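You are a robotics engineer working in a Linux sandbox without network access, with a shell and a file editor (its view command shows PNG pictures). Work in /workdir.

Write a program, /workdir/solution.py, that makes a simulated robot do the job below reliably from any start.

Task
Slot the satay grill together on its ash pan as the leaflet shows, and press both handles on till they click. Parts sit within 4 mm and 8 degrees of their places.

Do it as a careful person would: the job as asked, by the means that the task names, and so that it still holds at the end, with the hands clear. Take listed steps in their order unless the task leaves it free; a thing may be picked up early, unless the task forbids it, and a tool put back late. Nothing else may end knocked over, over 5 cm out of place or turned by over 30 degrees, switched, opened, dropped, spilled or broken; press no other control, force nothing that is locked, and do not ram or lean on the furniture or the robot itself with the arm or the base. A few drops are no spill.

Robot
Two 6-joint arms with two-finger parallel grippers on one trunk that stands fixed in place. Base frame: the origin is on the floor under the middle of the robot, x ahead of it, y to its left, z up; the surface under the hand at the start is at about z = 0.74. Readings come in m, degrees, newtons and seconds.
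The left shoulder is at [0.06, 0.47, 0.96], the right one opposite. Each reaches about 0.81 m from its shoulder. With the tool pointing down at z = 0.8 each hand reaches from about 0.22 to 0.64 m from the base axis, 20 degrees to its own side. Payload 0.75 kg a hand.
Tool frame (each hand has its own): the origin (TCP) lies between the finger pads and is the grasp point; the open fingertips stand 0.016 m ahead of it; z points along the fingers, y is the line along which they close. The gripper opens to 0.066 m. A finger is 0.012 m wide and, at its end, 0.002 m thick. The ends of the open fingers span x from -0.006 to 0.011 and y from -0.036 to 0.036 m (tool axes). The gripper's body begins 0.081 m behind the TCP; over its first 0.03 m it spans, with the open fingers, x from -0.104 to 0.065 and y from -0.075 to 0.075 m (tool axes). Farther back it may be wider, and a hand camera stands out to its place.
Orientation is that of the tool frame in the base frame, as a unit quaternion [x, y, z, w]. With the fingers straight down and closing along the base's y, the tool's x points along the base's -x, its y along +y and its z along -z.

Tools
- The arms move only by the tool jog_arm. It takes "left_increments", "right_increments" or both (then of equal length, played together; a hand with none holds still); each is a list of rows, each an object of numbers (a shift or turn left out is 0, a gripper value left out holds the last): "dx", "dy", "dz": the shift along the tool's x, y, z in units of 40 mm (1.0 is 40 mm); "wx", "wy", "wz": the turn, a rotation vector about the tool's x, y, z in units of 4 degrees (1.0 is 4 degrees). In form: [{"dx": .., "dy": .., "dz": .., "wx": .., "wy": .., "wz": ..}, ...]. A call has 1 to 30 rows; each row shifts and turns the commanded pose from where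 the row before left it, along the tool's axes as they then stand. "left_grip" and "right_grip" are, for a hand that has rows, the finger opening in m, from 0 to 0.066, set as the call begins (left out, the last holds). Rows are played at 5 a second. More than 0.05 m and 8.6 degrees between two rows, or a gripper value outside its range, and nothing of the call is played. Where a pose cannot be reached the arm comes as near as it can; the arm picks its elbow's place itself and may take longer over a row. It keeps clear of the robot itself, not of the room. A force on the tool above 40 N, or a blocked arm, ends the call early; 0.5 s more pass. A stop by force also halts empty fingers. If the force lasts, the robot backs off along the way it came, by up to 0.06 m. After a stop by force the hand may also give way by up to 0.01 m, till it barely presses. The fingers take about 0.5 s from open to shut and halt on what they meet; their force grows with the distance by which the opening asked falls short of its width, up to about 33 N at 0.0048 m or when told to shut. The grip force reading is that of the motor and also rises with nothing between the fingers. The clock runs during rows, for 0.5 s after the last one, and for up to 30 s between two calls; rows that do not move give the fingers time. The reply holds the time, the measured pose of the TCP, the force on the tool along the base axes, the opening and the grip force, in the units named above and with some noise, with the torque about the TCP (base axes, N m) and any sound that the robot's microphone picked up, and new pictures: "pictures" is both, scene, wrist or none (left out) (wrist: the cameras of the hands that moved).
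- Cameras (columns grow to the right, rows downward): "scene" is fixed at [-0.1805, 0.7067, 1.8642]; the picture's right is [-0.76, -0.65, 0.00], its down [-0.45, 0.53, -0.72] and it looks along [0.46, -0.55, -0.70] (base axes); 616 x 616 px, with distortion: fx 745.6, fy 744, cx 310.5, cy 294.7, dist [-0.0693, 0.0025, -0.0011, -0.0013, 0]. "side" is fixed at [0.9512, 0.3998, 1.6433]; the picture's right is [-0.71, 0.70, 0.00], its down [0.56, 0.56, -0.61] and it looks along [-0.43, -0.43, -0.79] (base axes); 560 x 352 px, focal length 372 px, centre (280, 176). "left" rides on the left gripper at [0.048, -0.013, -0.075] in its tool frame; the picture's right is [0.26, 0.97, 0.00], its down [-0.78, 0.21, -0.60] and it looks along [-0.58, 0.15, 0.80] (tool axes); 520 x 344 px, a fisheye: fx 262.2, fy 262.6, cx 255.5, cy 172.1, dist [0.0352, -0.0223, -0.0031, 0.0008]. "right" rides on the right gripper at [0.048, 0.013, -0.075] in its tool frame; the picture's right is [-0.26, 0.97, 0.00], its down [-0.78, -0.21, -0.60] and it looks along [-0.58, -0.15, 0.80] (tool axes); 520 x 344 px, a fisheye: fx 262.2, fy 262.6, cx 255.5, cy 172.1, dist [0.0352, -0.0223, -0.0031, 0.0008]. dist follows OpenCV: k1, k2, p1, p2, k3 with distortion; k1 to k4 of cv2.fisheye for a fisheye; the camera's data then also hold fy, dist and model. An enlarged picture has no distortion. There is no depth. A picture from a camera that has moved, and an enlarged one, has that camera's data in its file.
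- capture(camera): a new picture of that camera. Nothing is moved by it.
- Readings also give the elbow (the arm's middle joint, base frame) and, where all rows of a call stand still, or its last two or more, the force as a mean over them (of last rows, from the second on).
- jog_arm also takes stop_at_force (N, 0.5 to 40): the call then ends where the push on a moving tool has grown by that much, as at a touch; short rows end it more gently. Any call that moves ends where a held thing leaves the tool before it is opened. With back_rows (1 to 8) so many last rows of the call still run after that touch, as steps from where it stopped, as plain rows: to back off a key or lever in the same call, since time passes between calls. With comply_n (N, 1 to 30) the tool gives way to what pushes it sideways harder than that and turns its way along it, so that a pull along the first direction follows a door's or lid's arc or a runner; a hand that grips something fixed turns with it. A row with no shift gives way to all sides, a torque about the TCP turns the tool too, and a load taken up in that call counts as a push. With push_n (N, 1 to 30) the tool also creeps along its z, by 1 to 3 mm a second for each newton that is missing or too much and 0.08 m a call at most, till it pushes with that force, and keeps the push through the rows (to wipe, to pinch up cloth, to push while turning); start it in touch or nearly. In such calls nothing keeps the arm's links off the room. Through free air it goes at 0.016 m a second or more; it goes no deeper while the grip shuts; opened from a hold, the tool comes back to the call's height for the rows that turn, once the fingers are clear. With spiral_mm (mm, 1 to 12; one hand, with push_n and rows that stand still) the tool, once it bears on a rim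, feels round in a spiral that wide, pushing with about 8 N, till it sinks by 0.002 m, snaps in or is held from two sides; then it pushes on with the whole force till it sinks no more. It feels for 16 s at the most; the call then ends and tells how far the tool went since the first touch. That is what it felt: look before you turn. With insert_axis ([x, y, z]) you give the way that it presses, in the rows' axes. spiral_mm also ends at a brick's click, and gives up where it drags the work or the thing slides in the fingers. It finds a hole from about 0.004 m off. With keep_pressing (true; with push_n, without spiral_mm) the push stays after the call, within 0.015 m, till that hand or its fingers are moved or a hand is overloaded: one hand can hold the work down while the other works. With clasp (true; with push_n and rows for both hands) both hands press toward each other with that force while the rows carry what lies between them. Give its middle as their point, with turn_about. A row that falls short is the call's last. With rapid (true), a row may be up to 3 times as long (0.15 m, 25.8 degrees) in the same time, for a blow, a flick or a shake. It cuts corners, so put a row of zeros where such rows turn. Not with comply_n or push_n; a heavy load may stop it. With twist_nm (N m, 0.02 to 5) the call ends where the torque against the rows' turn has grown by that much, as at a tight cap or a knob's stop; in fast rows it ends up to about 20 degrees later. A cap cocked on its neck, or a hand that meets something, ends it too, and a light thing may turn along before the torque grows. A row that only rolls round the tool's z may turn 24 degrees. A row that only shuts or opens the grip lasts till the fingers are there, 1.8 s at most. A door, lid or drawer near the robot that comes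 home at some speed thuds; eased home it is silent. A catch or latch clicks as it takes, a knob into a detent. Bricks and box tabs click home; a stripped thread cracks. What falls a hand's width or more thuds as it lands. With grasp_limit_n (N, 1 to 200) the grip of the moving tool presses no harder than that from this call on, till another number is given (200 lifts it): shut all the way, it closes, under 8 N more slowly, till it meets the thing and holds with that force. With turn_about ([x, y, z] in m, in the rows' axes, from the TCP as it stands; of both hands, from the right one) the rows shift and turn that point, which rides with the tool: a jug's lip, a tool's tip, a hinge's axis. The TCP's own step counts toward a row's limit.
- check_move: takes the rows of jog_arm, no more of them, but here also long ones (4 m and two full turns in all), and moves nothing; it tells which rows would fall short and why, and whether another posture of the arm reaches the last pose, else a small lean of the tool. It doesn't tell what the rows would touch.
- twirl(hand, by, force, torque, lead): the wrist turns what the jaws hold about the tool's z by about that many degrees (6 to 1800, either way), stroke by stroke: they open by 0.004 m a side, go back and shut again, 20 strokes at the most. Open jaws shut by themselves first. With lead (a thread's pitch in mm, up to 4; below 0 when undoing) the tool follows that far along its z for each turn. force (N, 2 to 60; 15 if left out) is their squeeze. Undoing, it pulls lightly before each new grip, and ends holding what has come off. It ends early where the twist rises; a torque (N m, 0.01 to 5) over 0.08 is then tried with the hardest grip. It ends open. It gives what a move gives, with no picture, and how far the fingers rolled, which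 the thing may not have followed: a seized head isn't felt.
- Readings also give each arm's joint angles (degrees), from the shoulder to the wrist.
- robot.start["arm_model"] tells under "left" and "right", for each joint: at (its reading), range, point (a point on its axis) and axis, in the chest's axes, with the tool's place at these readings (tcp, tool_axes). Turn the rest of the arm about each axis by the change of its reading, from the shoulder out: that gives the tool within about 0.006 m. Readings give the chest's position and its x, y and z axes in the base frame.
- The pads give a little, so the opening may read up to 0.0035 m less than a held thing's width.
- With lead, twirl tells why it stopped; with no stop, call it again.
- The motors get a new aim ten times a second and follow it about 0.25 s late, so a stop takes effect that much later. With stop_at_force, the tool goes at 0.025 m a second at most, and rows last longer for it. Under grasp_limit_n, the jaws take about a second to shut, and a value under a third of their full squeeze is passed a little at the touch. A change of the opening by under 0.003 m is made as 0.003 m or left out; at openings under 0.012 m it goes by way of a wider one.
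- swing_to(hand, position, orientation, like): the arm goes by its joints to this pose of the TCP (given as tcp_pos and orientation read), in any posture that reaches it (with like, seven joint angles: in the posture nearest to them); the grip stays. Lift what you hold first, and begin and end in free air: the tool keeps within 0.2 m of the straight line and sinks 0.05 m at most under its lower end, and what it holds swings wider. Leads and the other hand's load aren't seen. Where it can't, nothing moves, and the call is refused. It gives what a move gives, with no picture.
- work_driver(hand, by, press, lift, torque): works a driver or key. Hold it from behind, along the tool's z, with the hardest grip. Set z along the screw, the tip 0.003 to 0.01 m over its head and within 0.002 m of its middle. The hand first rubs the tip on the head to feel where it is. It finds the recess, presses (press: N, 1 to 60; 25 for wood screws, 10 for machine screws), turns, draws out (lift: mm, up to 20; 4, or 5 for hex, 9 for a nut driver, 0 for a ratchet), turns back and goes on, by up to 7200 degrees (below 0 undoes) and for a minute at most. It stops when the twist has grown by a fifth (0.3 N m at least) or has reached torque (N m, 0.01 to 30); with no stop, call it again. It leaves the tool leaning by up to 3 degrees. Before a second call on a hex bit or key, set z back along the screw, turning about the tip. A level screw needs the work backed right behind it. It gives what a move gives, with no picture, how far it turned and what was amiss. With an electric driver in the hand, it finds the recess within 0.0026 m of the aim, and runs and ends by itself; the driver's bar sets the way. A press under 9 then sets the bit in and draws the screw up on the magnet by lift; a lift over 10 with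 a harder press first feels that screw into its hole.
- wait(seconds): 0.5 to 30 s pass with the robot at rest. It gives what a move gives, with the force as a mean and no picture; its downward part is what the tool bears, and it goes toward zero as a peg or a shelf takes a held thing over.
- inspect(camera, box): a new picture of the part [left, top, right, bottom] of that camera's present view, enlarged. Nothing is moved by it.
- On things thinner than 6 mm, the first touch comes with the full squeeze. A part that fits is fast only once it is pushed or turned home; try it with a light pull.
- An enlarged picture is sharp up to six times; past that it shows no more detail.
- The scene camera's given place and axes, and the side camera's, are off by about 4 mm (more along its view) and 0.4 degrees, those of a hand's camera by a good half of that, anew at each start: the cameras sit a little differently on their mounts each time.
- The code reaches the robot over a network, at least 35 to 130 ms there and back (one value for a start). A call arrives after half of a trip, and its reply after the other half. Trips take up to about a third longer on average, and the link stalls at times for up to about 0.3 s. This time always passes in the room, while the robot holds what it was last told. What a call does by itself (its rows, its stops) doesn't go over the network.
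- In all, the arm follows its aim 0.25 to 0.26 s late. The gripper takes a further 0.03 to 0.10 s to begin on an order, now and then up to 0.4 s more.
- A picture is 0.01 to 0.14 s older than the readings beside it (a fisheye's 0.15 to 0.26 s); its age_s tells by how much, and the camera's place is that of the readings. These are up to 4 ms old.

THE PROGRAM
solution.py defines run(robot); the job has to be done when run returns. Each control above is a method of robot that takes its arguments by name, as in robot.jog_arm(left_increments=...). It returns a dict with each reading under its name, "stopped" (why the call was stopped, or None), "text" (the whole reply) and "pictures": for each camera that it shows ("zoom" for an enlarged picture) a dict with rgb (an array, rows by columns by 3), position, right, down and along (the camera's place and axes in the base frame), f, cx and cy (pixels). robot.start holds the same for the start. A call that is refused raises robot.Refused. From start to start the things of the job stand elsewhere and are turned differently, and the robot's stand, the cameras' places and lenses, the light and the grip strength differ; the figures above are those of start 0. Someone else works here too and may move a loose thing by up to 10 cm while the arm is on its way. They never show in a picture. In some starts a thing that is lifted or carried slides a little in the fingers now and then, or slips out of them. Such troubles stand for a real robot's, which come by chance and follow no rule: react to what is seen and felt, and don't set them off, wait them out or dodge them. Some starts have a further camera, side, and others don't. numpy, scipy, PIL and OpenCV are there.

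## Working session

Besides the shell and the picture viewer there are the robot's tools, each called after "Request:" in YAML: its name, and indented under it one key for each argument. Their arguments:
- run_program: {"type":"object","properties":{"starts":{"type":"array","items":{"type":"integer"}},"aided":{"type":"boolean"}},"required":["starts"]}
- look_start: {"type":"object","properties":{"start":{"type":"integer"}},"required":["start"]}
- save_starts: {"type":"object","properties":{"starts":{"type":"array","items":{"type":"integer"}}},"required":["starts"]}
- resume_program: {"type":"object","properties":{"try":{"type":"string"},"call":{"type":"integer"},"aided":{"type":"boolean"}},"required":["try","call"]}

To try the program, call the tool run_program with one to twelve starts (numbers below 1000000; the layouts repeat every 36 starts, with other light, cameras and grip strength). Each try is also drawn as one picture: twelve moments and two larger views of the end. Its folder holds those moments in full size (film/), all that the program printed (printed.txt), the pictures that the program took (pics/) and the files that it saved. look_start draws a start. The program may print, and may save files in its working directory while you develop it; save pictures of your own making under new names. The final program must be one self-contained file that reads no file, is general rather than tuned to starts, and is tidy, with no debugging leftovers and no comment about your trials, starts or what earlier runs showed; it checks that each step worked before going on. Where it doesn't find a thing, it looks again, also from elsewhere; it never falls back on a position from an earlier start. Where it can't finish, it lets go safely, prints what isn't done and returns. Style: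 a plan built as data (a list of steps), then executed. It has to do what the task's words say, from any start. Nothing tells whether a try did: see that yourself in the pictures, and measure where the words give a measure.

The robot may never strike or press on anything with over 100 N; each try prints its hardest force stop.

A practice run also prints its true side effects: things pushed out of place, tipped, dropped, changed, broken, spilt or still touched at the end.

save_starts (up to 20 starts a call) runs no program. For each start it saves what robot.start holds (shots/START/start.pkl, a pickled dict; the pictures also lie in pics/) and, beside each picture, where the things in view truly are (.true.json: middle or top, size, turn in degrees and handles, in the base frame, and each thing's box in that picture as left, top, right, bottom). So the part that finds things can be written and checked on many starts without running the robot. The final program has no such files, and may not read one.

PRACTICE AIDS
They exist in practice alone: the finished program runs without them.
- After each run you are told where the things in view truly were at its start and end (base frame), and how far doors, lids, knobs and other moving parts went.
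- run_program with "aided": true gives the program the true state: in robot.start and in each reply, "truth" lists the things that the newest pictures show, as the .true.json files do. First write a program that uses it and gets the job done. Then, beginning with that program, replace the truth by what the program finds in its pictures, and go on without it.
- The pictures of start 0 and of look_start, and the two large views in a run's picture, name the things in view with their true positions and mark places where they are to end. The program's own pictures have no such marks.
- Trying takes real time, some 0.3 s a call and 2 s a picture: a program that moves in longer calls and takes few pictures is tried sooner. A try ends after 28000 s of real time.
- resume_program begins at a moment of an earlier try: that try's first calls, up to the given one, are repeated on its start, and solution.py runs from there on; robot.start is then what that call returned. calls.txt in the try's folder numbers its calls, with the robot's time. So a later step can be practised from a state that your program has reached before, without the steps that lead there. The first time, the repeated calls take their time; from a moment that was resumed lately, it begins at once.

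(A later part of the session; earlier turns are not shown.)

```bash
cd /workdir; ls; ls src dev runs; wc -l src/*.py dev/*.py
```

```text
dev
ls_truth.py
pics
rect.py
runs
shots
solution.py
src
start0
v
dev:
__pycache__
base.py
devrun.py
dims.py
e1.py
e2.py
e3.py
e4.py
fric.py
fric2.py
kin.py
lib.py
mont.py
rect2.py
sheet.py
t1.py
t2.py
t3.py
t4.py

runs:
002_start0
003_start3
004_start17
004_start5
004_start8
005_start5

src:
10_base.py
20_shapes.py
30_vision.py
40_arm.py
50_cell.py
   90 src/10_base.py
  161 src/20_shapes.py
  235 src/30_vision.py
  241 src/40_arm.py
  171 src/50_cell.py
   37 dev/base.py
   27 dev/devrun.py
   72 dev/dims.py
   20 dev/e1.py
   33 dev/e2.py
   49 dev/e3.py
   28 dev/e4.py
   35 dev/fric.py
   13 dev/fric2.py
   27 dev/kin.py
   36 dev/lib.py
   14 dev/mont.py
   18 dev/rect2.py
    9 dev/sheet.py
   15 dev/t1.py
   15 dev/t2.py
   19 dev/t3.py
   46 dev/t4.py
 1411 total
```

```bash
cd /workdir; cat src/10_base.py src/20_shapes.py
```

```text
"""Slots the satay grill together on its ash pan and presses the handles on.

The program keeps a small solid model of the work place. It fits that model's edges to the
pictures, which tells where the parts and the hands truly are, and steers by the result.
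Lengths are in metres and angles in degrees, except that shapes are drawn in millimetres
and that small turns (rotation vectors) are in radians.
"""
import itertools
from collections import namedtuple

import cv2
import numpy as np
from scipy.linalg import block_diag
from scipy.spatial.transform import Rotation

cv2.setNumThreads(1)
MM, DEG = 1e-3, np.pi / 180
X, Y, Z = np.eye(3)
HANDS = ("left", "right")


class Trouble(Exception):
    """A step did not work out."""


# ------------------------------------------------------------------------------ poses

def turn(axis, degrees):
    return cv2.Rodrigues(np.asarray(axis, float) * (degrees * DEG))[0]


def pose(place=(0, 0, 0), axes=None):
    T = np.eye(4)
    T[:3, 3] = place
    if axes is not None:
        T[:3, :3] = axes
    return T


def turned(axis, degrees):
    return pose(axes=turn(axis, degrees))


def inverse(T):
    return pose(-T[:3, :3].T @ T[:3, 3], T[:3, :3].T)


def apply(T, points):
    return np.asarray(points) @ T[:3, :3].T + T[:3, 3]


def shifted(T, shift):
    return pose(T[:3, 3] + shift, T[:3, :3])


def twist(v):
    """The pose of a small motion: a shift followed by a rotation vector."""
    return pose(v[:3], cv2.Rodrigues(np.array(v[3:], float))[0])


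def untwist(T):
    return np.r_[T[:3, 3], Rotation.from_matrix(T[:3, :3]).as_rotvec()]


def blend(A, B, share):
    return A @ twist(untwist(inverse(A) @ B) * share)


def gap(A, B):
    """Distance and angle between two poses."""
    v = untwist(inverse(A) @ B)
    return np.linalg.norm(v[:3]), np.linalg.norm(v[3:]) / DEG


def unit(v):
    return v / np.maximum(np.linalg.norm(v, axis=-1, keepdims=True), 1e-12)


def spread(millimetres, degrees):
    """Covariance of a pose that is known to so many millimetres and degrees."""
    return np.diag(np.r_[np.ones(3) * millimetres * MM, np.ones(3) * degrees * DEG] ** 2)


def carried(covariance, T):
    """The covariance of a pose, told for a frame that is fixed to it at T."""
    A = block_diag(T[:3, :3].T, T[:3, :3].T)
    A[:3, 3:] = T[:3, :3].T @ np.cross(np.eye(3), T[:3, 3]).T
    return A @ covariance @ A.T


# ----------------------------------------------------------------------------- shapes

# How each material looks beside the board's top, as log brightness and two log hues:
# on upright faces, on faces that look up, and how far these stray.
MATERIALS = {
    "unknown": ((0.0, -0.25, -0.03), (0.0, -0.25, -0.03), (0.9, 0.3, 0.08)),
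    "table": ((-0.6, 0.1, -0.04), (0.0, -0.12, -0.07), (0.2, 0.08, 0.02)),
    "board": ((-0.6, 0.11, -0.02), (0.0, 0.0, 0.0), (0.25, 0.08, 0.02)),
    "wood": ((-0.9, 0.42, -0.03), (-0.6, 0.25, -0.07), (0.3, 0.18, 0.03)),
    "steel": ((-1.1, -0.33, -0.04), (-0.7, -0.48, -0.05), (0.45, 0.13, 0.03)),
    "black": ((-1.5, 0.0, -0.02), (-1.0, -0.32, -0.06), (0.45, 0.2, 0.04)),
    "bright": ((-0.35, 0.0, 0.0), (0.2, -0.4, -0.05), (0.5, 0.13, 0.03)),
    "blue": ((-0.65, -0.62, 0.0), (-0.35, -0.8, -0.01), (0.35, 0.18, 0.04)),
    "robot": ((-1.35, -0.38, -0.05), (-1.35, -0.38, -0.05), (0.4, 0.15, 0.03)),
}
FACES = np.array([[0, 1, 3, 2], [4, 6, 7, 5], [0, 4, 5, 1], [2, 3, 7, 6], [0, 2, 6, 4], [1, 5, 7, 3]])
EDGES = [(i, j, *sorted(set(FACES[i]) & set(FACES[j])))
         for i, j in itertools.combinations(range(6), 2) if i // 2 != j // 2]


class Shape:
    """A solid made of convex six-sided pieces, with points strung along its outer edges."""

    def __init__(self, **pieces):
        self.material = np.array([list(MATERIALS).index(m) for m, ps in pieces.items() for _ in ps])
        self.corners = np.array([p for ps in pieces.values() for p in ps], float) * MM
        quads = self.corners[:, FACES]
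        normal = unit(np.cross(quads[:, :, 2] - quads[:, :, 0], quads[:, :, 3] - quads[:, :, 1]))
        outward = quads.mean(2) - self.corners.mean(1)[:, None]
        self.normal = normal * np.sign((normal * outward).sum(-1))[..., None]
        self.offset = (self.normal * quads.mean(2)).sum(-1)
        self.low, self.high = self.corners.min((0, 1)), self.corners.max((0, 1))
        self.box = np.array(list(itertools.product(*zip(self.low, self.high))))
        runs = [run for k in range(len(self.corners)) for edge in EDGES for run in self._runs(k, *edge)]
        self.point, self.step, self.sides, self.piece, self.index, self.room = map(np.concatenate, zip(*runs))
        self.edge = np.repeat(np.arange(len(runs)), [len(run[0]) for run in runs])
        self.skin = self.point[(self.index % 5 == 0) | (self.room <= 1)]

    def _runs(self, k, i, j, a, b):
        """The stretches of one edge of piece k that no neighbouring piece covers."""
        a, b, sides = self.corners[k, a], self.corners[k, b], self.normal[k, [i, j]]
        count = int(np.clip(np.linalg.norm(b - a) / MM, 1, 200)) | 1
        points = a + np.outer(np.arange(count) + 0.5, b - a) / count
        same = self.material == self.material[k]
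        free = np.ones(count, bool)
        for n, m in (sides, sides[::-1]):
            probe = points + 0.1 * MM * n - 0.2 * MM * unit(m - n * (m @ n))
            free &= self.outside(probe)[:, same].min(1) > 0
        for start, end in np.flatnonzero(np.diff(np.r_[0, free, 0])).reshape(-1, 2):
            n = end - start
            index = np.arange(n) - n // 2
            yield (points[start:end], np.tile((b - a) / count, (n, 1)), np.tile(sides, (n, 1, 1)),
                   np.full(n, k), index, n / 2 - np.abs(index))

    def outside(self, points):
        """About how far each point lies outside of each piece."""
        heights = points @ self.normal.transpose(1, 2, 0) - self.offset.T[:, None]
        return heights.max(0)

    def cast(self, origin, rays):
        """Distance at which each ray meets the solid (inf if never), and the face it meets."""
        distance, face = np.full(len(rays), np.inf), np.zeros(len(rays), int)
        with np.errstate(divide="ignore", invalid="ignore"):
            a, b = (self.low - origin)[:, None] / rays.T, (self.high - origin)[:, None] / rays.T
            near = np.flatnonzero(np.maximum(np.minimum(a, b).max(0), 0) <= np.maximum(a, b).min(0))
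            slope = rays[near].astype("f") @ self.normal.transpose(1, 2, 0).astype("f")
            reach = (self.offset - self.normal @ origin).T[:, None].astype("f") / slope
        entry = np.where(slope < 0, reach, -np.inf)
        first = entry.max(0)
        first[(first > np.where(slope >= 0, reach, np.inf).min(0)) | (first < 0)] = np.inf
        piece, rows = first.argmin(1), np.arange(len(near))
        distance[near], face[near] = first[rows, piece], piece * 6 + entry[:, rows, piece].argmax(0)
        return distance, face


def block(xs, ys, zs):
    return list(itertools.product(sorted(xs), sorted(ys), sorted(zs)))


def about(middle, width):
    return middle - width / 2, middle + width / 2


def notch(middle, width, edge, floor, flare, flare_depth):
    """Outline of a slot with a flared mouth that is cut from the height edge to the height floor."""
    a, b = about(middle, width)
    throat = edge + np.sign(floor - edge) * flare_depth
    return [(a - flare, edge), (a, throat), (a, floor), (b, floor), (b, throat), (b + flare, edge)]


def sheet(bottom, top):
    """A plate in the x-z plane, between two outlines of (x, z) points."""
    stops = sorted({x for x, _ in bottom + top})
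    return [[(x, y, np.interp(x, *zip(*outline))) for x in (a + 1e-6, b - 1e-6)
             for y in about(0, 3) for outline in (bottom, top)] for a, b in zip(stops, stops[1:])]


def loft(*sections):
    """Pieces between four-cornered sections."""
    return [list(a) + list(b) for a, b in zip(sections, sections[1:])]


# Each part has its origin in the middle of its underside and is gripped across its y axis.
SIGNS = (-1, 1)
SLOT_X, CHANNEL_Y, BAR_PITCH = 47.0, 100.0, 36.0
PAN_FLOOR, SLOT_FLOOR, SIDE_SLOT, NOTCH_FLOOR, HANDLE_SLOT = 4.0, 42.0, 20.0, 63.0, 16.0
CROSS_FOOT = [(-62.5, 2.5), (-60, 0), (60, 0), (62.5, 2.5)]


def cross_plate(height, middle):
    slots = [notch(s * SLOT_X, 4, height, SLOT_FLOOR, 2.5, 2.5) for s in SIGNS]
    return sheet(CROSS_FOOT, [(-62.5, height)] + slots[0] + middle + slots[1] + [(62.5, height)])


SHAPES = {
    "end plate": Shape(black=cross_plate(76, [(-18, 76), (-18, 101), (-16, 104), (16, 104), (18, 101), (18, 76)])),
    "dividing plate": Shape(bright=cross_plate(62, [])),
    "side plate": Shape(blue=sheet(
        [(-116, 0)] + [p for k in (-1, 0, 1) for p in notch(k * CHANNEL_Y, 4, 0, SIDE_SLOT, 2.5, 2.5)] + [(116, 0)],
        [(-116, 68)] + [p for k in range(-2, 3) for p in notch(k * BAR_PITCH, 9, 68, NOTCH_FLOOR, 2.5, 2.5)]
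        + [(116, 68)])),
    "grate": Shape(steel=[block(about(0, 94), about(0, 88), (22, 25)), block(about(0, 28), about(0, 4), (25, 47))]
                   + [block(about(0, 94), (s * 41, s * 44), (0, 22)) for s in SIGNS]),
    "bar": Shape(bright=[block(about(0, 124), about(0, 8), (0, 8))]),
    "handle": Shape(wood=[block(about(0, 60), about(0, 22), (0, 24))]),
}
PAN = Shape(steel=[block(about(0, 132), about(0, 244), (0, PAN_FLOOR))]
            + [block((s * 63, s * 66), about(0, 244), (PAN_FLOOR, 16)) for s in SIGNS]
            + [block(about(0, 126), (s * 119, s * 122), (PAN_FLOOR, 16)) for s in SIGNS]
            + [[(x, k * CHANNEL_Y + s * y, z) for x in about(0, 76) for y, top in rib for z in (PAN_FLOOR, top)]
               for k in (-1, 0, 1) for s in SIGNS for rib in (((2, 17), (4, 20)), ((4, 20), (6, 20)))])

# The kitting board, from the middle of its top: the pan's nest and the racks of the plates.
NEST = (15, 0)
RACKS = [("end plate", -70, 205, 0), ("dividing plate", -70, 275, 0), ("end plate", -70, 345, 0),
         ("side plate", 52, 290, 90), ("side plate", 112, 290, 90)]
BOARD = Shape(
    board=[block(about(0, 320), about(0, 860), (-10, 0))],
    wood=[block(about(x, 70), (y + s * 2, y + s * 10), (0, 14)) for _, x, y, yaw in RACKS if not yaw for s in SIGNS]
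    + [block((x + s * 4, x + s * 10), about(y + t * 52, 32), (0, 16))
       for _, x, y, yaw in RACKS if yaw for s in SIGNS for t in SIGNS]
    + [block((NEST[0] + s * a, NEST[0] + s * 73), (t * b, t * c), (0, 5))
       for s in SIGNS for t in SIGNS for a, b, c in ((67, 104, 123), (48, 123, 129))])

TABLE = Shape(table=[block((-215, 570), (-610, 900), (-40, -10))])
# Room that is left to the leaflet behind the board and to the things at the table's left end.
KEEP_OUT = Shape(unknown=[block((50, 400), (460, 900), (-10, 130)),
                          [(x, y, z) for z, front in ((-10, 188), (280, 320)) for x in (front, 420) for y in about(0, 640)]])

# The robot: a finger from its tip back, the gripper's body in the tool frame, and the arm's links.
FINGER = [[(-2.4, 0.4, 17), (-2.4, 1.9, 17), (8.45, -0.05, 16.05), (8.45, 2, 16.05)]] + [
    [(x, y, z) for x in xs for y in (inner, 27.5)] for xs, inner, z in
    [((-22.4, 19.8), 5.8, -41.7), ((-24.6, 28.5), 5.5, -47), ((-27.5, 29), 6.5, -58), ((-22, 21.5), 7, -65), ((-21, 21), 7, -82)]]
FINGER_TIPS = {s: Shape(robot=np.array(loft(*FINGER[:2])) * (1, s, 1)) for s in SIGNS}
FINGER_ROOTS = {s: Shape(robot=np.array(loft(*FINGER[1:])) * (1, s, 1)) for s in SIGNS}
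PALM = Shape(robot=[block((-22, 22), (-76, 76), (-110, -81)), block((-35, 30), (-28, 28), (-222, -110)),
                    block((22, 68), (-27, 27), (-104, -76)), block((-108, -35), (-42, 42), (-136, -92))])
FOREARM = Shape(robot=[block((-33, 33), (-33, 33), (-30, 320))])
UPPER_ARM = Shape(robot=[block((-25, 25), (-35, 35), (0, 270)), block((-25, 80), (-35, 35), (270, 325))])
```

```bash
cd /workdir; cat src/30_vision.py
```

```text
# ----------------------------------------------------------------------------- seeing

class Frame:
    """A thing, hand or camera: its pose on its parent, and how unsure that is (None: sure)."""

    def __init__(self, local, parent=None, shape=None, doubt=None, kind=None, traced=True):
        self.local, self.parent, self.shape, self.doubt, self.kind = local, parent, shape, doubt, kind
        self.traced = traced
        self.seen, self.match = 0, 0.0

    @property
    def pose(self):
        return self.local if self.parent is None else self.parent.pose @ self.local

    def lineage(self):
        return [self] + ([] if self.parent is None else self.parent.lineage())

    def attach(self, parent):
        self.local = self.pose if parent is None else inverse(parent.pose) @ self.pose
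        self.parent = parent


def tint(rgb):
    """Log brightness and two log hues; steps in them don't depend on exposure or colour cast."""
    return np.log(np.asarray(rgb, "f") + 6) @ np.array([[1 / 3, 1, -0.5], [1 / 3, 0, 1], [1 / 3, -1, -0.5]], "f")


UPRIGHT, LEVEL, STRAYS = np.array(list(MATERIALS.values())).transpose(1, 0, 2)
Hits = namedtuple("Hits", "distance body face material normal")
Traces = namedtuple("Traces", "body edge point slope pixel across scale step stray weight")


class View:
    """A picture with its lens and the frame of its camera."""

    def __init__(self, picture, frame):
        self.rgb, self.frame = np.asarray(picture["rgb"], "f"), frame
        self.focal = np.array([picture["f"], picture.get("fy", picture["f"])])
        self.centre = np.array([picture["cx"], picture["cy"]]) - 0.5
        self.dist = np.array(picture.get("dist", np.zeros(5)), float)
        self.fisheye = picture.get("model") == "fisheye"
        self.size = np.array(self.rgb.shape[1::-1])

    def project(self, points):
        """Pixels of points in the base frame; those outside the lens's field land far away."""
        x, y, z = np.moveaxis(apply(inverse(self.frame.pose), points), -1, 0)
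        k, r = self.dist, np.hypot(x, y) + 1e-12
        angle = np.arctan2(r, z)
        if self.fisheye:
            grow = angle * np.polyval([*k[::-1], 1], angle ** 2) / r
            u, v = x * grow, y * grow
        else:
            x, y = x / np.maximum(z, 1e-6), y / np.maximum(z, 1e-6)
            r2 = x * x + y * y
            grow = np.polyval([k[4], k[1], k[0], 1], r2)
            u = x * grow + 2 * k[2] * x * y + k[3] * (r2 + 2 * x * x)
            v = y * grow + 2 * k[3] * x * y + k[2] * (r2 + 2 * y * y)
        return np.where((angle < 1.04)[..., None], np.stack([u, v], -1) * self.focal + self.centre, -1e4)

    def rays(self, pixels):
        lens = np.array([[self.focal[0], 0, self.centre[0]], [0, self.focal[1], self.centre[1]], [0, 0, 1]])
        undo = cv2.fisheye.undistortPoints if self.fisheye else cv2.undistortPoints
        flat = undo(np.array(pixels, float).reshape(-1, 1, 2), lens, self.dist).reshape(-1, 2)
        return unit(np.c_[flat, np.ones(len(flat))]) @ self.frame.pose[:3, :3].T

    def shows(self, pixels, margin=0):
        return np.all((pixels >= margin) & (pixels <= self.size - 1 - margin), -1)

    def colours(self, pixels):
        return cv2.remap(self.rgb, pixels.astype("f"), None, cv2.INTER_LINEAR, borderMode=cv2.BORDER_REPLICATE)


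def cast(bodies, origin, rays):
    """What each ray meets first."""
    n = len(rays)
    hits = Hits(np.full(n, np.inf), np.full(n, -1), np.zeros(n, int), np.zeros(n, int), np.tile(Z, (n, 1)))
    for k, body in enumerate(bodies):
        T = body.pose
        distance, face = body.shape.cast((origin - T[:3, 3]) @ T[:3, :3], rays @ T[:3, :3])
        new = np.flatnonzero(distance < hits.distance)
        hits.distance[new], hits.body[new], hits.face[new] = distance[new], k, face[new]
        hits.material[new] = body.shape.material[face[new] // 6]
        hits.normal[new] = body.shape.normal.reshape(-1, 3)[face[new]] @ T[:3, :3].T
    return hits


def outline(view, body, spacing):
    """Points on the edges of a body that face the camera, about spacing pixels apart."""
    shape, T, eye = body.shape, body.pose, view.frame.pose[:3, 3]
    facing = np.einsum("nij,nj->ni", shape.sides, apply(inverse(T), eye) - shape.point) > 0
    k = np.flatnonzero(facing.any(1))
    point = apply(T, shape.point[k])
    pixel = view.project(point)
    along = view.project(point + shape.step[k] @ T[:3, :3].T) - pixel
    pitch = np.linalg.norm(along, axis=1) + 1e-6
    keep = view.shows(pixel, 5) & (shape.index[k] % np.ceil(spacing / pitch) == 0) & (shape.room[k] * pitch > 1.8)
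    return shape.edge[k[keep]], point[keep], pixel[keep], unit(along[keep])[:, ::-1] * (1, -1)


def trace(view, bodies, wanted, spacing=7):
    """The model's edges that should show in a view, with the step in colour to expect at each."""
    eye = view.frame.pose[:3, 3]
    outlines = [outline(view, body, spacing) for body in wanted]
    body = np.repeat([bodies.index(b) for b in wanted], [len(o[0]) for o in outlines])
    if not len(body):
        return None
    edge, point, pixel, across = map(np.concatenate, zip(*outlines))
    probes = pixel[:, None] + across[:, None] * np.array([-3, -0.8, 0.8, 3])[:, None]
    hits = Hits(*(a.reshape(len(body), 4, *a.shape[1:]) for a in cast(bodies, eye, view.rays(probes))))
    distance = np.linalg.norm(point - eye, axis=1)
    scale = view.focal[0] / distance
    ahead = (distance[:, None] - hits.distance[:, 1:3]) / (1.5 * MM + 4 / scale)[:, None]
    own = hits.body[:, 1:3] == body[:, None]
    visible = (own & (ahead > -4)).any(1) & (ahead < np.where(own, 2, 1)).all(1)
    tints = UPRIGHT[hits.material] + np.maximum(hits.normal[..., 2:], 0) * (LEVEL - UPRIGHT)[hits.material]
    step = tints[:, 2] - tints[:, 1]
    stray = np.hypot(STRAYS[hits.material[:, 1]], STRAYS[hits.material[:, 2]])
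    crease = hits.material[:, 1] == hits.material[:, 2]
    stray[crease] *= 0.7
    strength = np.linalg.norm(step, axis=1)
    clutter = np.linalg.norm(tints[:, [0, 3]] - tints[:, 1:3], axis=2).max(1)
    weight = np.where(crease, 0.4, 1.0) * np.where(clutter > 0.1, 0.4, 1.0)
    keep = visible & (strength > 0.15) & (clutter < 0.7 * strength)
    slope = np.stack([((view.project(point + 1e-5 * a) - pixel) * across).sum(1) / 1e-5 for a in (X, Y, Z)], 1)
    traces = Traces(body, edge + 1000 * body, point, slope, pixel, across, scale, step, stray, weight)
    return Traces(*(a[keep] for a in traces)) if keep.any() else None


def search(view, traces, reach, count=5):
    """For each traced point, the likeliest edges in the picture across it: offsets and merits."""
    offsets = np.arange(-int(reach.max()) - 3, int(reach.max()) + 4)
    line = traces.pixel[:, None] + traces.across[:, None] * offsets[:, None]
    along = traces.across[:, None, ::-1] * (1, -1)
    profile = sum(view.colours(line + t * along) for t in (-1.3, 0, 1.3)) / 3
    slope = np.linalg.norm(profile[:, 2:] - profile[:, :-2], axis=2)
    before, here, after = slope[:, :-2], slope[:, 1:-1], slope[:, 2:]
    place = offsets[2:-2] + 0.5 * (after - before) / np.maximum(2 * here - before - after, 1e-6)
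    tints = tint(profile)
    step = tints[:, 4:] - tints[:, :-4]
    place += 0.2 * np.clip(step[..., 0], -1.5, 1.5)
    expected = 0.9 * traces.step[:, None]
    misfit = ((step - expected) ** 2 / (traces.stray[:, None] ** 2 + (0.2 * expected) ** 2)).sum(2)
    size = np.linalg.norm(step, axis=2) / np.maximum(0.12, 0.3 * np.linalg.norm(expected, axis=2))
    merit = np.exp(-0.3 * misfit) * size ** 4 / (1 + size ** 4) * here ** 2 / (here ** 2 + 36)
    merit *= (here > before) & (here >= after) & (np.abs(place) <= reach[:, None]) & view.shows(line[:, 2:-2], 2)
    best = np.argsort(-merit, 1)[:, :count]
    merit = np.take_along_axis(merit, best, 1)
    return np.where(merit > 0, np.take_along_axis(place, best, 1), 0), merit


class Evidence:
    """Edges found near the model's in some views, and how these shift as the free frames move."""

    def __init__(self, views, bodies, free, covariance, wanted):
        self.bodies, columns = bodies, []
        for number, view in enumerate(views):
            riders = view.frame.lineage()
            signs = np.array([[int(f in b.lineage()) - int(f in riders) for f in free] for b in bodies])
            moving = [b for b, s in zip(bodies, signs) if b in wanted and s.any()]
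            traces = trace(view, bodies, moving) if moving else None
            if traces is None:
                continue
            J = np.hstack([signs[traces.body, k, None] * np.c_[
                traces.slope @ T[:3, :3], np.cross(traces.point - T[:3, 3], traces.slope) @ T[:3, :3]]
                for k, T in enumerate(f.pose for f in free)])
            noise = np.hypot(0.45, 0.2 * MM * traces.scale)
            reach = np.minimum(3 * np.sqrt(((J @ covariance) * J).sum(1)) + 2 + 3 * noise, 70)
            _, group, size = np.unique(traces.edge, return_inverse=True, return_counts=True)
            weight = traces.weight / (1 + size[group] / 6)
            columns.append((J, *search(view, traces, reach), noise, weight, traces.body, np.full(len(J), number)))
        if not columns:
            columns = [(np.zeros((0, 6 * len(free))), *np.zeros((2, 0, 5)), *np.zeros((4, 0)))]
        self.J, self.offset, self.merit, self.noise, self.weight, self.body, self.view = \
            map(np.concatenate, zip(*columns))

    def support(self, motion, blur):
        miss = self.offset - (self.J @ motion)[:, None]
        return self.merit * np.exp(-0.5 * miss ** 2 / (2 * self.noise ** 2 + blur ** 2)[:, None])

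    def settle(self, motion, centre, information, blurs):
        """Climb from a motion to the nearest best one. Gives its score, it, and its information."""
        for blur in blurs:
            support = 12 * self.support(motion, blur)
            share = support / (1 + support.sum(1, keepdims=True))
            weight = self.weight / (self.noise ** 2 + blur ** 2)
            total = information + (self.J.T * (weight * share.sum(1))) @ self.J
            motion = np.linalg.solve(total, information @ centre + self.J.T @ (weight * (share * self.offset).sum(1)))
        score = self.weight @ np.log1p(12 * self.support(motion, blurs[-1]).max(1))
        return score - 0.5 * (motion - centre) @ information @ (motion - centre), motion, total

    def agreement(self, motion, chosen):
        """How much edge should show among the chosen points, and the share of it that does."""
        weight = self.weight[chosen]
        found = np.minimum(self.support(motion, 0.5)[chosen].max(1) / 0.25, 1)
        return weight.sum(), float(weight @ found / max(weight.sum(), 1e-6))


def fit(views, bodies, free, wanted=None, guesses=12, rounds=3):
    """Move the free frames, within their doubt, till the edges of the wanted bodies match the views."""
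    wanted = [b for b in (bodies if wanted is None else wanted) if b.traced]
    origins = [f.local for f in free]
    prior = block_diag(*(f.doubt for f in free))
    information, covariance = np.linalg.inv(prior), prior
    random = np.random.default_rng(0)
    for stage in range(rounds):
        evidence = Evidence(views, bodies, free, covariance, wanted)
        centre = np.concatenate([untwist(inverse(f.local) @ T) for f, T in zip(free, origins)])
        sway = np.sqrt(np.median(np.r_[((evidence.J @ covariance) * evidence.J).sum(1), 1]))
        starts = [(np.zeros(len(centre)), min(sway, 12))]
        if stage == 0:
            draws = random.standard_normal((guesses, len(centre))) @ np.linalg.cholesky(prior).T
            starts += [(draw, min(sway / 2, 8)) for draw in draws]
        tries = [evidence.settle(start, centre, information, np.geomspace(max(blur, 1), 0.7, 8))
                 for start, blur in starts]
        score, motion, total = evidence.settle(max(tries, key=lambda t: t[0])[1], centre, information, [0.5, 0, 0])
        for frame, part in zip(free, motion.reshape(-1, 6)):
            frame.local = frame.local @ twist(part)
        posterior = np.linalg.inv(total)
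        covariance = 2 * posterior + 0.01 * prior
        if np.abs(evidence.J @ motion).max(initial=0) < 4:
            break
    for k, frame in enumerate(free):
        frame.doubt = posterior[6 * k:6 * k + 6, 6 * k:6 * k + 6]
    for body in wanted:
        body.seen, body.match = evidence.agreement(motion, evidence.body == bodies.index(body))
    for k, view in enumerate(views):
        view.seen, view.match = evidence.agreement(motion, evidence.view == k)
    return score


def camera_pose(picture):
    axes = np.array([picture["right"], picture["down"], picture["along"]]).T
    return pose(picture["position"], Rotation.from_matrix(axes).as_matrix())
```

```bash
cd /workdir; cat src/40_arm.py
```

```text
# ------------------------------------------------------------------------------- arms

UPPER_ARM_END, FOREARM_LENGTH, HAND_LENGTH = np.array([0.0595, 0, 0.3]), 0.3, 0.1997
JOINT_RANGE = np.array([(-60, 110), (-60, 68), (20, 160), (-150, 150), (10, 123), (-172, 172)])
FULL_REACH, WIDE_OPEN = 0.603, 0.066
RESTING = np.array([15.0, -10, 100, 0, 85, 15])


class Servo:
    """Learns by how much each soft joint stays behind its command, from friction and from weight.

    The state is: the error of the commanded pose (6), the friction (6), a drifting rest (6), the sag (4).
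    """

    def __init__(self):
        self.state = np.r_[np.zeros(6), 0.16, 1.05, 0.42, 0.17, 0.22, 0.21, np.zeros(6), 3.0, 2.0, 0.9, 3.0]
        self.doubt = block_diag(spread((2, 2, 10), (1, 1, 0.2)), np.diag(np.r_[
            0.04, 0.15, 0.1, 0.06, 0.06, 0.06, np.full(6, 0.05), 0.6, 2.0, 0.6, 3.0] ** 2))

    @staticmethod
    def terms(q, ways):
        """The matrix that gives command minus angle from the state, for joints that move these ways."""
        slant = np.sin(np.cumsum([q[1] + 11, q[2] - 11, q[4] * np.cos(q[3] * DEG)]) * DEG) * (-0.3, -0.3, -0.1)
        sag = np.zeros((6, 4))
        sag[[1, 1, 2, 4], range(4)] = slant[0] + slant[1], slant[2], slant[1], slant[2]
        return np.hstack([np.zeros((6, 6)), np.diag(ways), np.eye(6), sag])

    def lead(self, q, ways):
        return self.terms(q, ways) @ self.state

    def unsettle(self, degrees):
        self.doubt[12:18, 12:18] += np.diag(np.ones(6) * np.square(degrees))

    def lose_command(self):
        self.doubt[:6], self.doubt[:, :6] = 0, 0
        self.doubt[:6, :6] = spread(8, 1)

    def learn(self, terms, lead):
        """Take in a measured lead; gives the correction of the commanded pose."""
        gain = self.doubt @ terms.T @ np.linalg.inv(terms @ self.doubt @ terms.T + 0.035 ** 2 * np.eye(len(lead)))
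        self.state += gain @ (lead - terms @ self.state)
        self.doubt -= gain @ terms @ self.doubt
        correction = twist(self.state[:6])
        self.state[:6] = 0
        return correction


class Arm:
    """One arm: its kinematics, their calibration by its camera, and its moves."""

    def __init__(self, robot, name):
        self.robot, self.name, self.side = robot, name, 1 if name == "left" else -1
        start = robot.start
        self.shoulder = np.add(start["chest position"], start["arm_model"][name]["point"][1]).round(3)
        self.errors, self.sightings, self.trim = np.zeros(18), [], pose()
        self.error_prior = block_diag(np.diag(np.square([1.3, 0.6, 0.8, 3.5, 2, 2.5])), spread((12, 12, 5), 0.3), spread(0.7, 0.2))
        self.error_doubt = self.error_prior
        self.hand = Frame(pose(), shape=PALM, traced=False)
        self.tips = [Frame(pose(), self.hand, FINGER_TIPS[s]) for s in SIGNS]
        self.gripper = [self.hand] + self.tips + [Frame(pose(), tip, FINGER_ROOTS[s], traced=False)
                                                  for s, tip in zip(SIGNS, self.tips)]
        self.links = [Frame(pose(), shape=shape, traced=False) for shape in (UPPER_ARM, FOREARM)]
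        self.held, self.servo, self.ways = None, Servo(), np.zeros(6)
        self.read(start)
        self.command = self.chain(self.joints)[-1]
        self.anchor = pose(self.command[:3, 3])
        self.camera = Frame(inverse(self.command) @ camera_pose(start["pictures"][name]), self.hand)

    # Kinematics, as the motors have them and as they truly are.

    def chain(self, q):
        upper = turn(Z, -self.side * q[0]) @ turn(Y, q[1])
        lower = upper @ turn(Y, q[2]) @ turn(Z, -self.side * q[3])
        hand = lower @ turn(Y, q[4]) @ turn(Z, -self.side * q[5])
        elbow = self.shoulder + upper @ UPPER_ARM_END
        tcp = elbow + FOREARM_LENGTH * lower[:, 2] + HAND_LENGTH * hand[:, 2]
        return pose(self.shoulder, upper), pose(elbow, lower), pose(tcp, hand)

    def solve(self, T):
        wrist = T[:3, 3] - HAND_LENGTH * T[:3, 2] - self.shoulder
        a, b, c = np.linalg.norm(UPPER_ARM_END), FOREARM_LENGTH, np.linalg.norm(wrist)
        crook = np.arctan2(UPPER_ARM_END[0], UPPER_ARM_END[2]) / DEG
        rise, bend = np.arccos(np.clip([(a * a + c * c - b * b) / (2 * a * c), (c * c - a * a - b * b) / (2 * a * b)], -1, 1)) / DEG
        heading, pitch = np.arctan2(wrist[1], wrist[0]) / DEG, np.arccos(wrist[2] / c) / DEG - rise
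        M = (turn(Z, heading) @ turn(Y, pitch + bend)).T @ T[:3, :3]
        return np.array([-self.side * heading, pitch - crook, bend + crook, -self.side * np.arctan2(M[1, 2], M[0, 2]) / DEG,
                         np.arccos(np.clip(M[2, 2], -1, 1)) / DEG, -self.side * np.arctan2(M[2, 1], -M[2, 0]) / DEG])

    def stand(self, errors):
        return pose(self.shoulder) @ twist(errors[6:12]) @ pose(-self.shoulder)

    def modelled(self, q, errors):
        return self.stand(errors) @ self.chain(q + errors[:6])[-1] @ twist(errors[12:])

    def motor_pose(self, T):
        return inverse(self.trim @ self.stand(self.errors)) @ T @ inverse(twist(self.errors[12:]))

    def joints_for(self, T):
        return self.solve(self.motor_pose(T)) - self.errors[:6]

    def stretch(self, T):
        """Distance from the shoulder to the wrist with the tool at T."""
        return np.linalg.norm(apply(self.motor_pose(T), -HAND_LENGTH * Z) - self.shoulder)

    def strain(self, T):
        """How awkward it is to hold the tool at T; inf where the arm cannot."""
        stretch = self.stretch(T)
        if stretch > FULL_REACH - 4 * MM:
            return np.inf
        q = self.joints_for(T)
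        room = np.minimum(q - JOINT_RANGE[:, 0], JOINT_RANGE[:, 1] - q).min()
        return np.inf if room < 3 else (max(stretch - 0.565, 0) / 0.02) ** 3 + (max(15 - room, 0) / 12) ** 2

    def posture(self, q, opening):
        """Set the arm's frames to these joint angles and this opening of the fingers."""
        for link, T in zip(self.links, self.chain(q + self.errors[:6])):
            link.local = self.stand(self.errors) @ T
        self.hand.local = self.trim @ self.modelled(q, self.errors)
        for s, tip in zip(SIGNS, self.tips):
            tip.local = pose(Y * s * opening / 2)

    def sensitivity(self, q):
        back = inverse(self.modelled(q, self.errors))
        moves = np.array([back @ self.modelled(q, self.errors + 1e-6 * e) for e in np.eye(len(self.errors))])
        return moves[:, [0, 1, 2, 2, 0, 1], [3, 3, 3, 1, 2, 0]].T / 1e-6

    def doubt(self):
        J = self.sensitivity(self.joints)
        return J @ self.error_doubt @ J.T + spread(0.8, 0.15)

    def calibrate(self):
        """Take the hand's pose as it was just seen, and fit the arm's errors to all such sightings."""
        self.sightings = self.sightings[:10] + self.sightings[10:][-25:] + [(self.joints, self.hand.local, self.hand.doubt)]
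        for _ in range(3 if len(self.sightings) < 6 else 1):
            total = np.linalg.inv(self.error_prior)
            pull = -total @ self.errors
            for q, seen, doubt in self.sightings:
                J, miss = self.sensitivity(q), untwist(inverse(self.modelled(q, self.errors)) @ seen)
                weight = np.linalg.inv(doubt + spread(0.5, 0.08))
                if len(self.sightings) >= 6:
                    weight /= np.sqrt(1 + miss @ weight @ miss / 12)
                total, pull = total + J.T @ weight @ J, pull + J.T @ weight @ miss
            self.error_doubt = np.linalg.inv(total)
            self.errors = self.errors + self.error_doubt @ pull

    def believe_sighting(self):
        """Let small moves from here on start from the hand's pose as it was just seen."""
        self.trim = self.hand.local @ inverse(self.modelled(self.joints, self.errors))

    # Readings and moves.

    def read(self, reply):
        """Take the joint angles from a reply, sharpened by the tool's pose, which is read more finely."""
        q = np.delete(reply[self.name + "_joint angles"], 2).astype(float)
        told = pose(reply[self.name + "_tcp_pos"], Rotation.from_quat(reply[self.name + "_orientation"]).as_matrix())
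        back = inverse(self.chain(q)[-1])
        J = np.array([untwist(back @ self.chain(q + 0.01 * e)[-1]) / 0.01 for e in np.eye(6)]).T
        weight = np.linalg.inv(spread(0.12, 0.04))
        self.joints = q + np.linalg.solve(J.T @ weight @ J + np.eye(6) / 0.035 ** 2, J.T @ weight @ untwist(back @ told))
        self.opening, self.reply = reply[self.name + "_width"], reply
        self.posture(self.joints, self.opening)

    def send(self, commands, **options):
        """Play commanded joint angles, one for each row. Gives the reason if the robot stopped."""
        rows, poses = [], [self.command]
        for q in commands:
            start, goal = poses[-1], self.chain(q)[-1]
            count = int(max(np.divide(gap(start, goal), (0.048, 8.3)))) + 1
            for k in range(count):
                poses.append(blend(start, goal, (k + 1) / count))
                step = untwist(inverse(poses[-2]) @ poses[-1]) / np.repeat([0.04, 4 * DEG], 3)
                rows.append(dict(zip(("dx", "dy", "dz", "wx", "wy", "wz"), step.round(7).tolist())))
        if "grip" in options:
            options[self.name + "_grip"] = float(options.pop("grip"))
        for first in range(0, len(rows), 30):
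            self.read(self.robot.jog_arm(**{self.name + "_increments": rows[first:first + 30]}, **options))
            if self.reply["stopped"]:
                self.command = self.chain(self.joints)[-1]
                self.anchor = pose(self.command[:3, 3])
                self.servo.lose_command()
                return self.reply["stopped"]
        self.command = poses[-1]
        return None

    def follow(self, path, free=True, **options):
        """Run through joint angles, one set for each row, leading each joint by what it stays behind.

        In free air, the outcome teaches the servo model.
        """
        before, commands, ways = self.joints, [], np.zeros(6)
        for q, last in zip(path, [before, *path]):
            ways = np.clip(ways + (q - last) / 0.03, -1, 1)
            commands.append(q + self.servo.lead(q, ways))
        stopped = self.send(commands + commands[-1:], **options)
        self.servo.unsettle(0.02 + 0.02 * np.sqrt(np.abs(self.joints - before)))
        if free and not stopped:
            terms, commanded = self.servo.terms(self.joints, ways), self.solve(self.command)
            for k, e in enumerate(np.eye(6) * 1e-5):
                terms[:, k] = (commanded - self.solve(self.anchor @ twist(e) @ inverse(self.anchor) @ self.command)) / 1e-5
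            moved = self.joints - before
            telling = (np.abs(ways) == 1) & ((np.abs(moved) > 0.06) | ((path[-1] - self.joints) * ways > 0.04))
            correction = self.servo.learn(terms[telling], (commanded - self.joints)[telling])
            self.command = self.anchor @ correction @ inverse(self.anchor) @ self.command
        return stopped

    def rest(self, rows=1, **options):
        """Command the joints to where they are, so that they neither creep nor push."""
        return self.send([self.joints + self.servo.lead(self.joints, np.zeros(6))] * rows, **options)

    def line(self, goal, pace):
        """Joint angles along the straight way to a pose, at about pace metres a row."""
        start = self.hand.pose
        distance, angle = gap(start, goal)
        return [self.joints_for(blend(start, goal, share)) for share in eased(max(distance, angle / 200) / pace)]


def eased(rows):
    """Shares of a way for a move of about so many rows that starts and ends gently."""
    count = int(np.ceil(rows + min(rows, 2)))
    speed = np.minimum(np.minimum(np.arange(count) + 1, (count - 0.6 - np.arange(count)) * 0.8), 2)
    return np.cumsum(speed) / speed.sum() if count else np.ones(1)


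def clearance(movers, others, enough=0.03):
    """The least distance between two sets of bodies, looked at up to enough."""
    least = enough
    others = [(b.shape, b.pose) for b in others]
    boxes = np.array([apply(T, shape.box) for shape, T in others])
    lows, highs = boxes.min(1), boxes.max(1)
    for mover in movers:
        T = mover.pose
        box = apply(T, mover.shape.box)
        for k in np.flatnonzero(np.maximum(lows - box.max(0), box.min(0) - highs).max(1) < least):
            between = inverse(others[k][1]) @ T
            for one, other, M in ((mover.shape, others[k][0], between), (others[k][0], mover.shape, inverse(between))):
                points = apply(M, one.skin)
                points = points[((points > other.low - enough) & (points < other.high + enough)).all(1)]
                least = min(least, other.outside(points).min(initial=enough))
    return least
```

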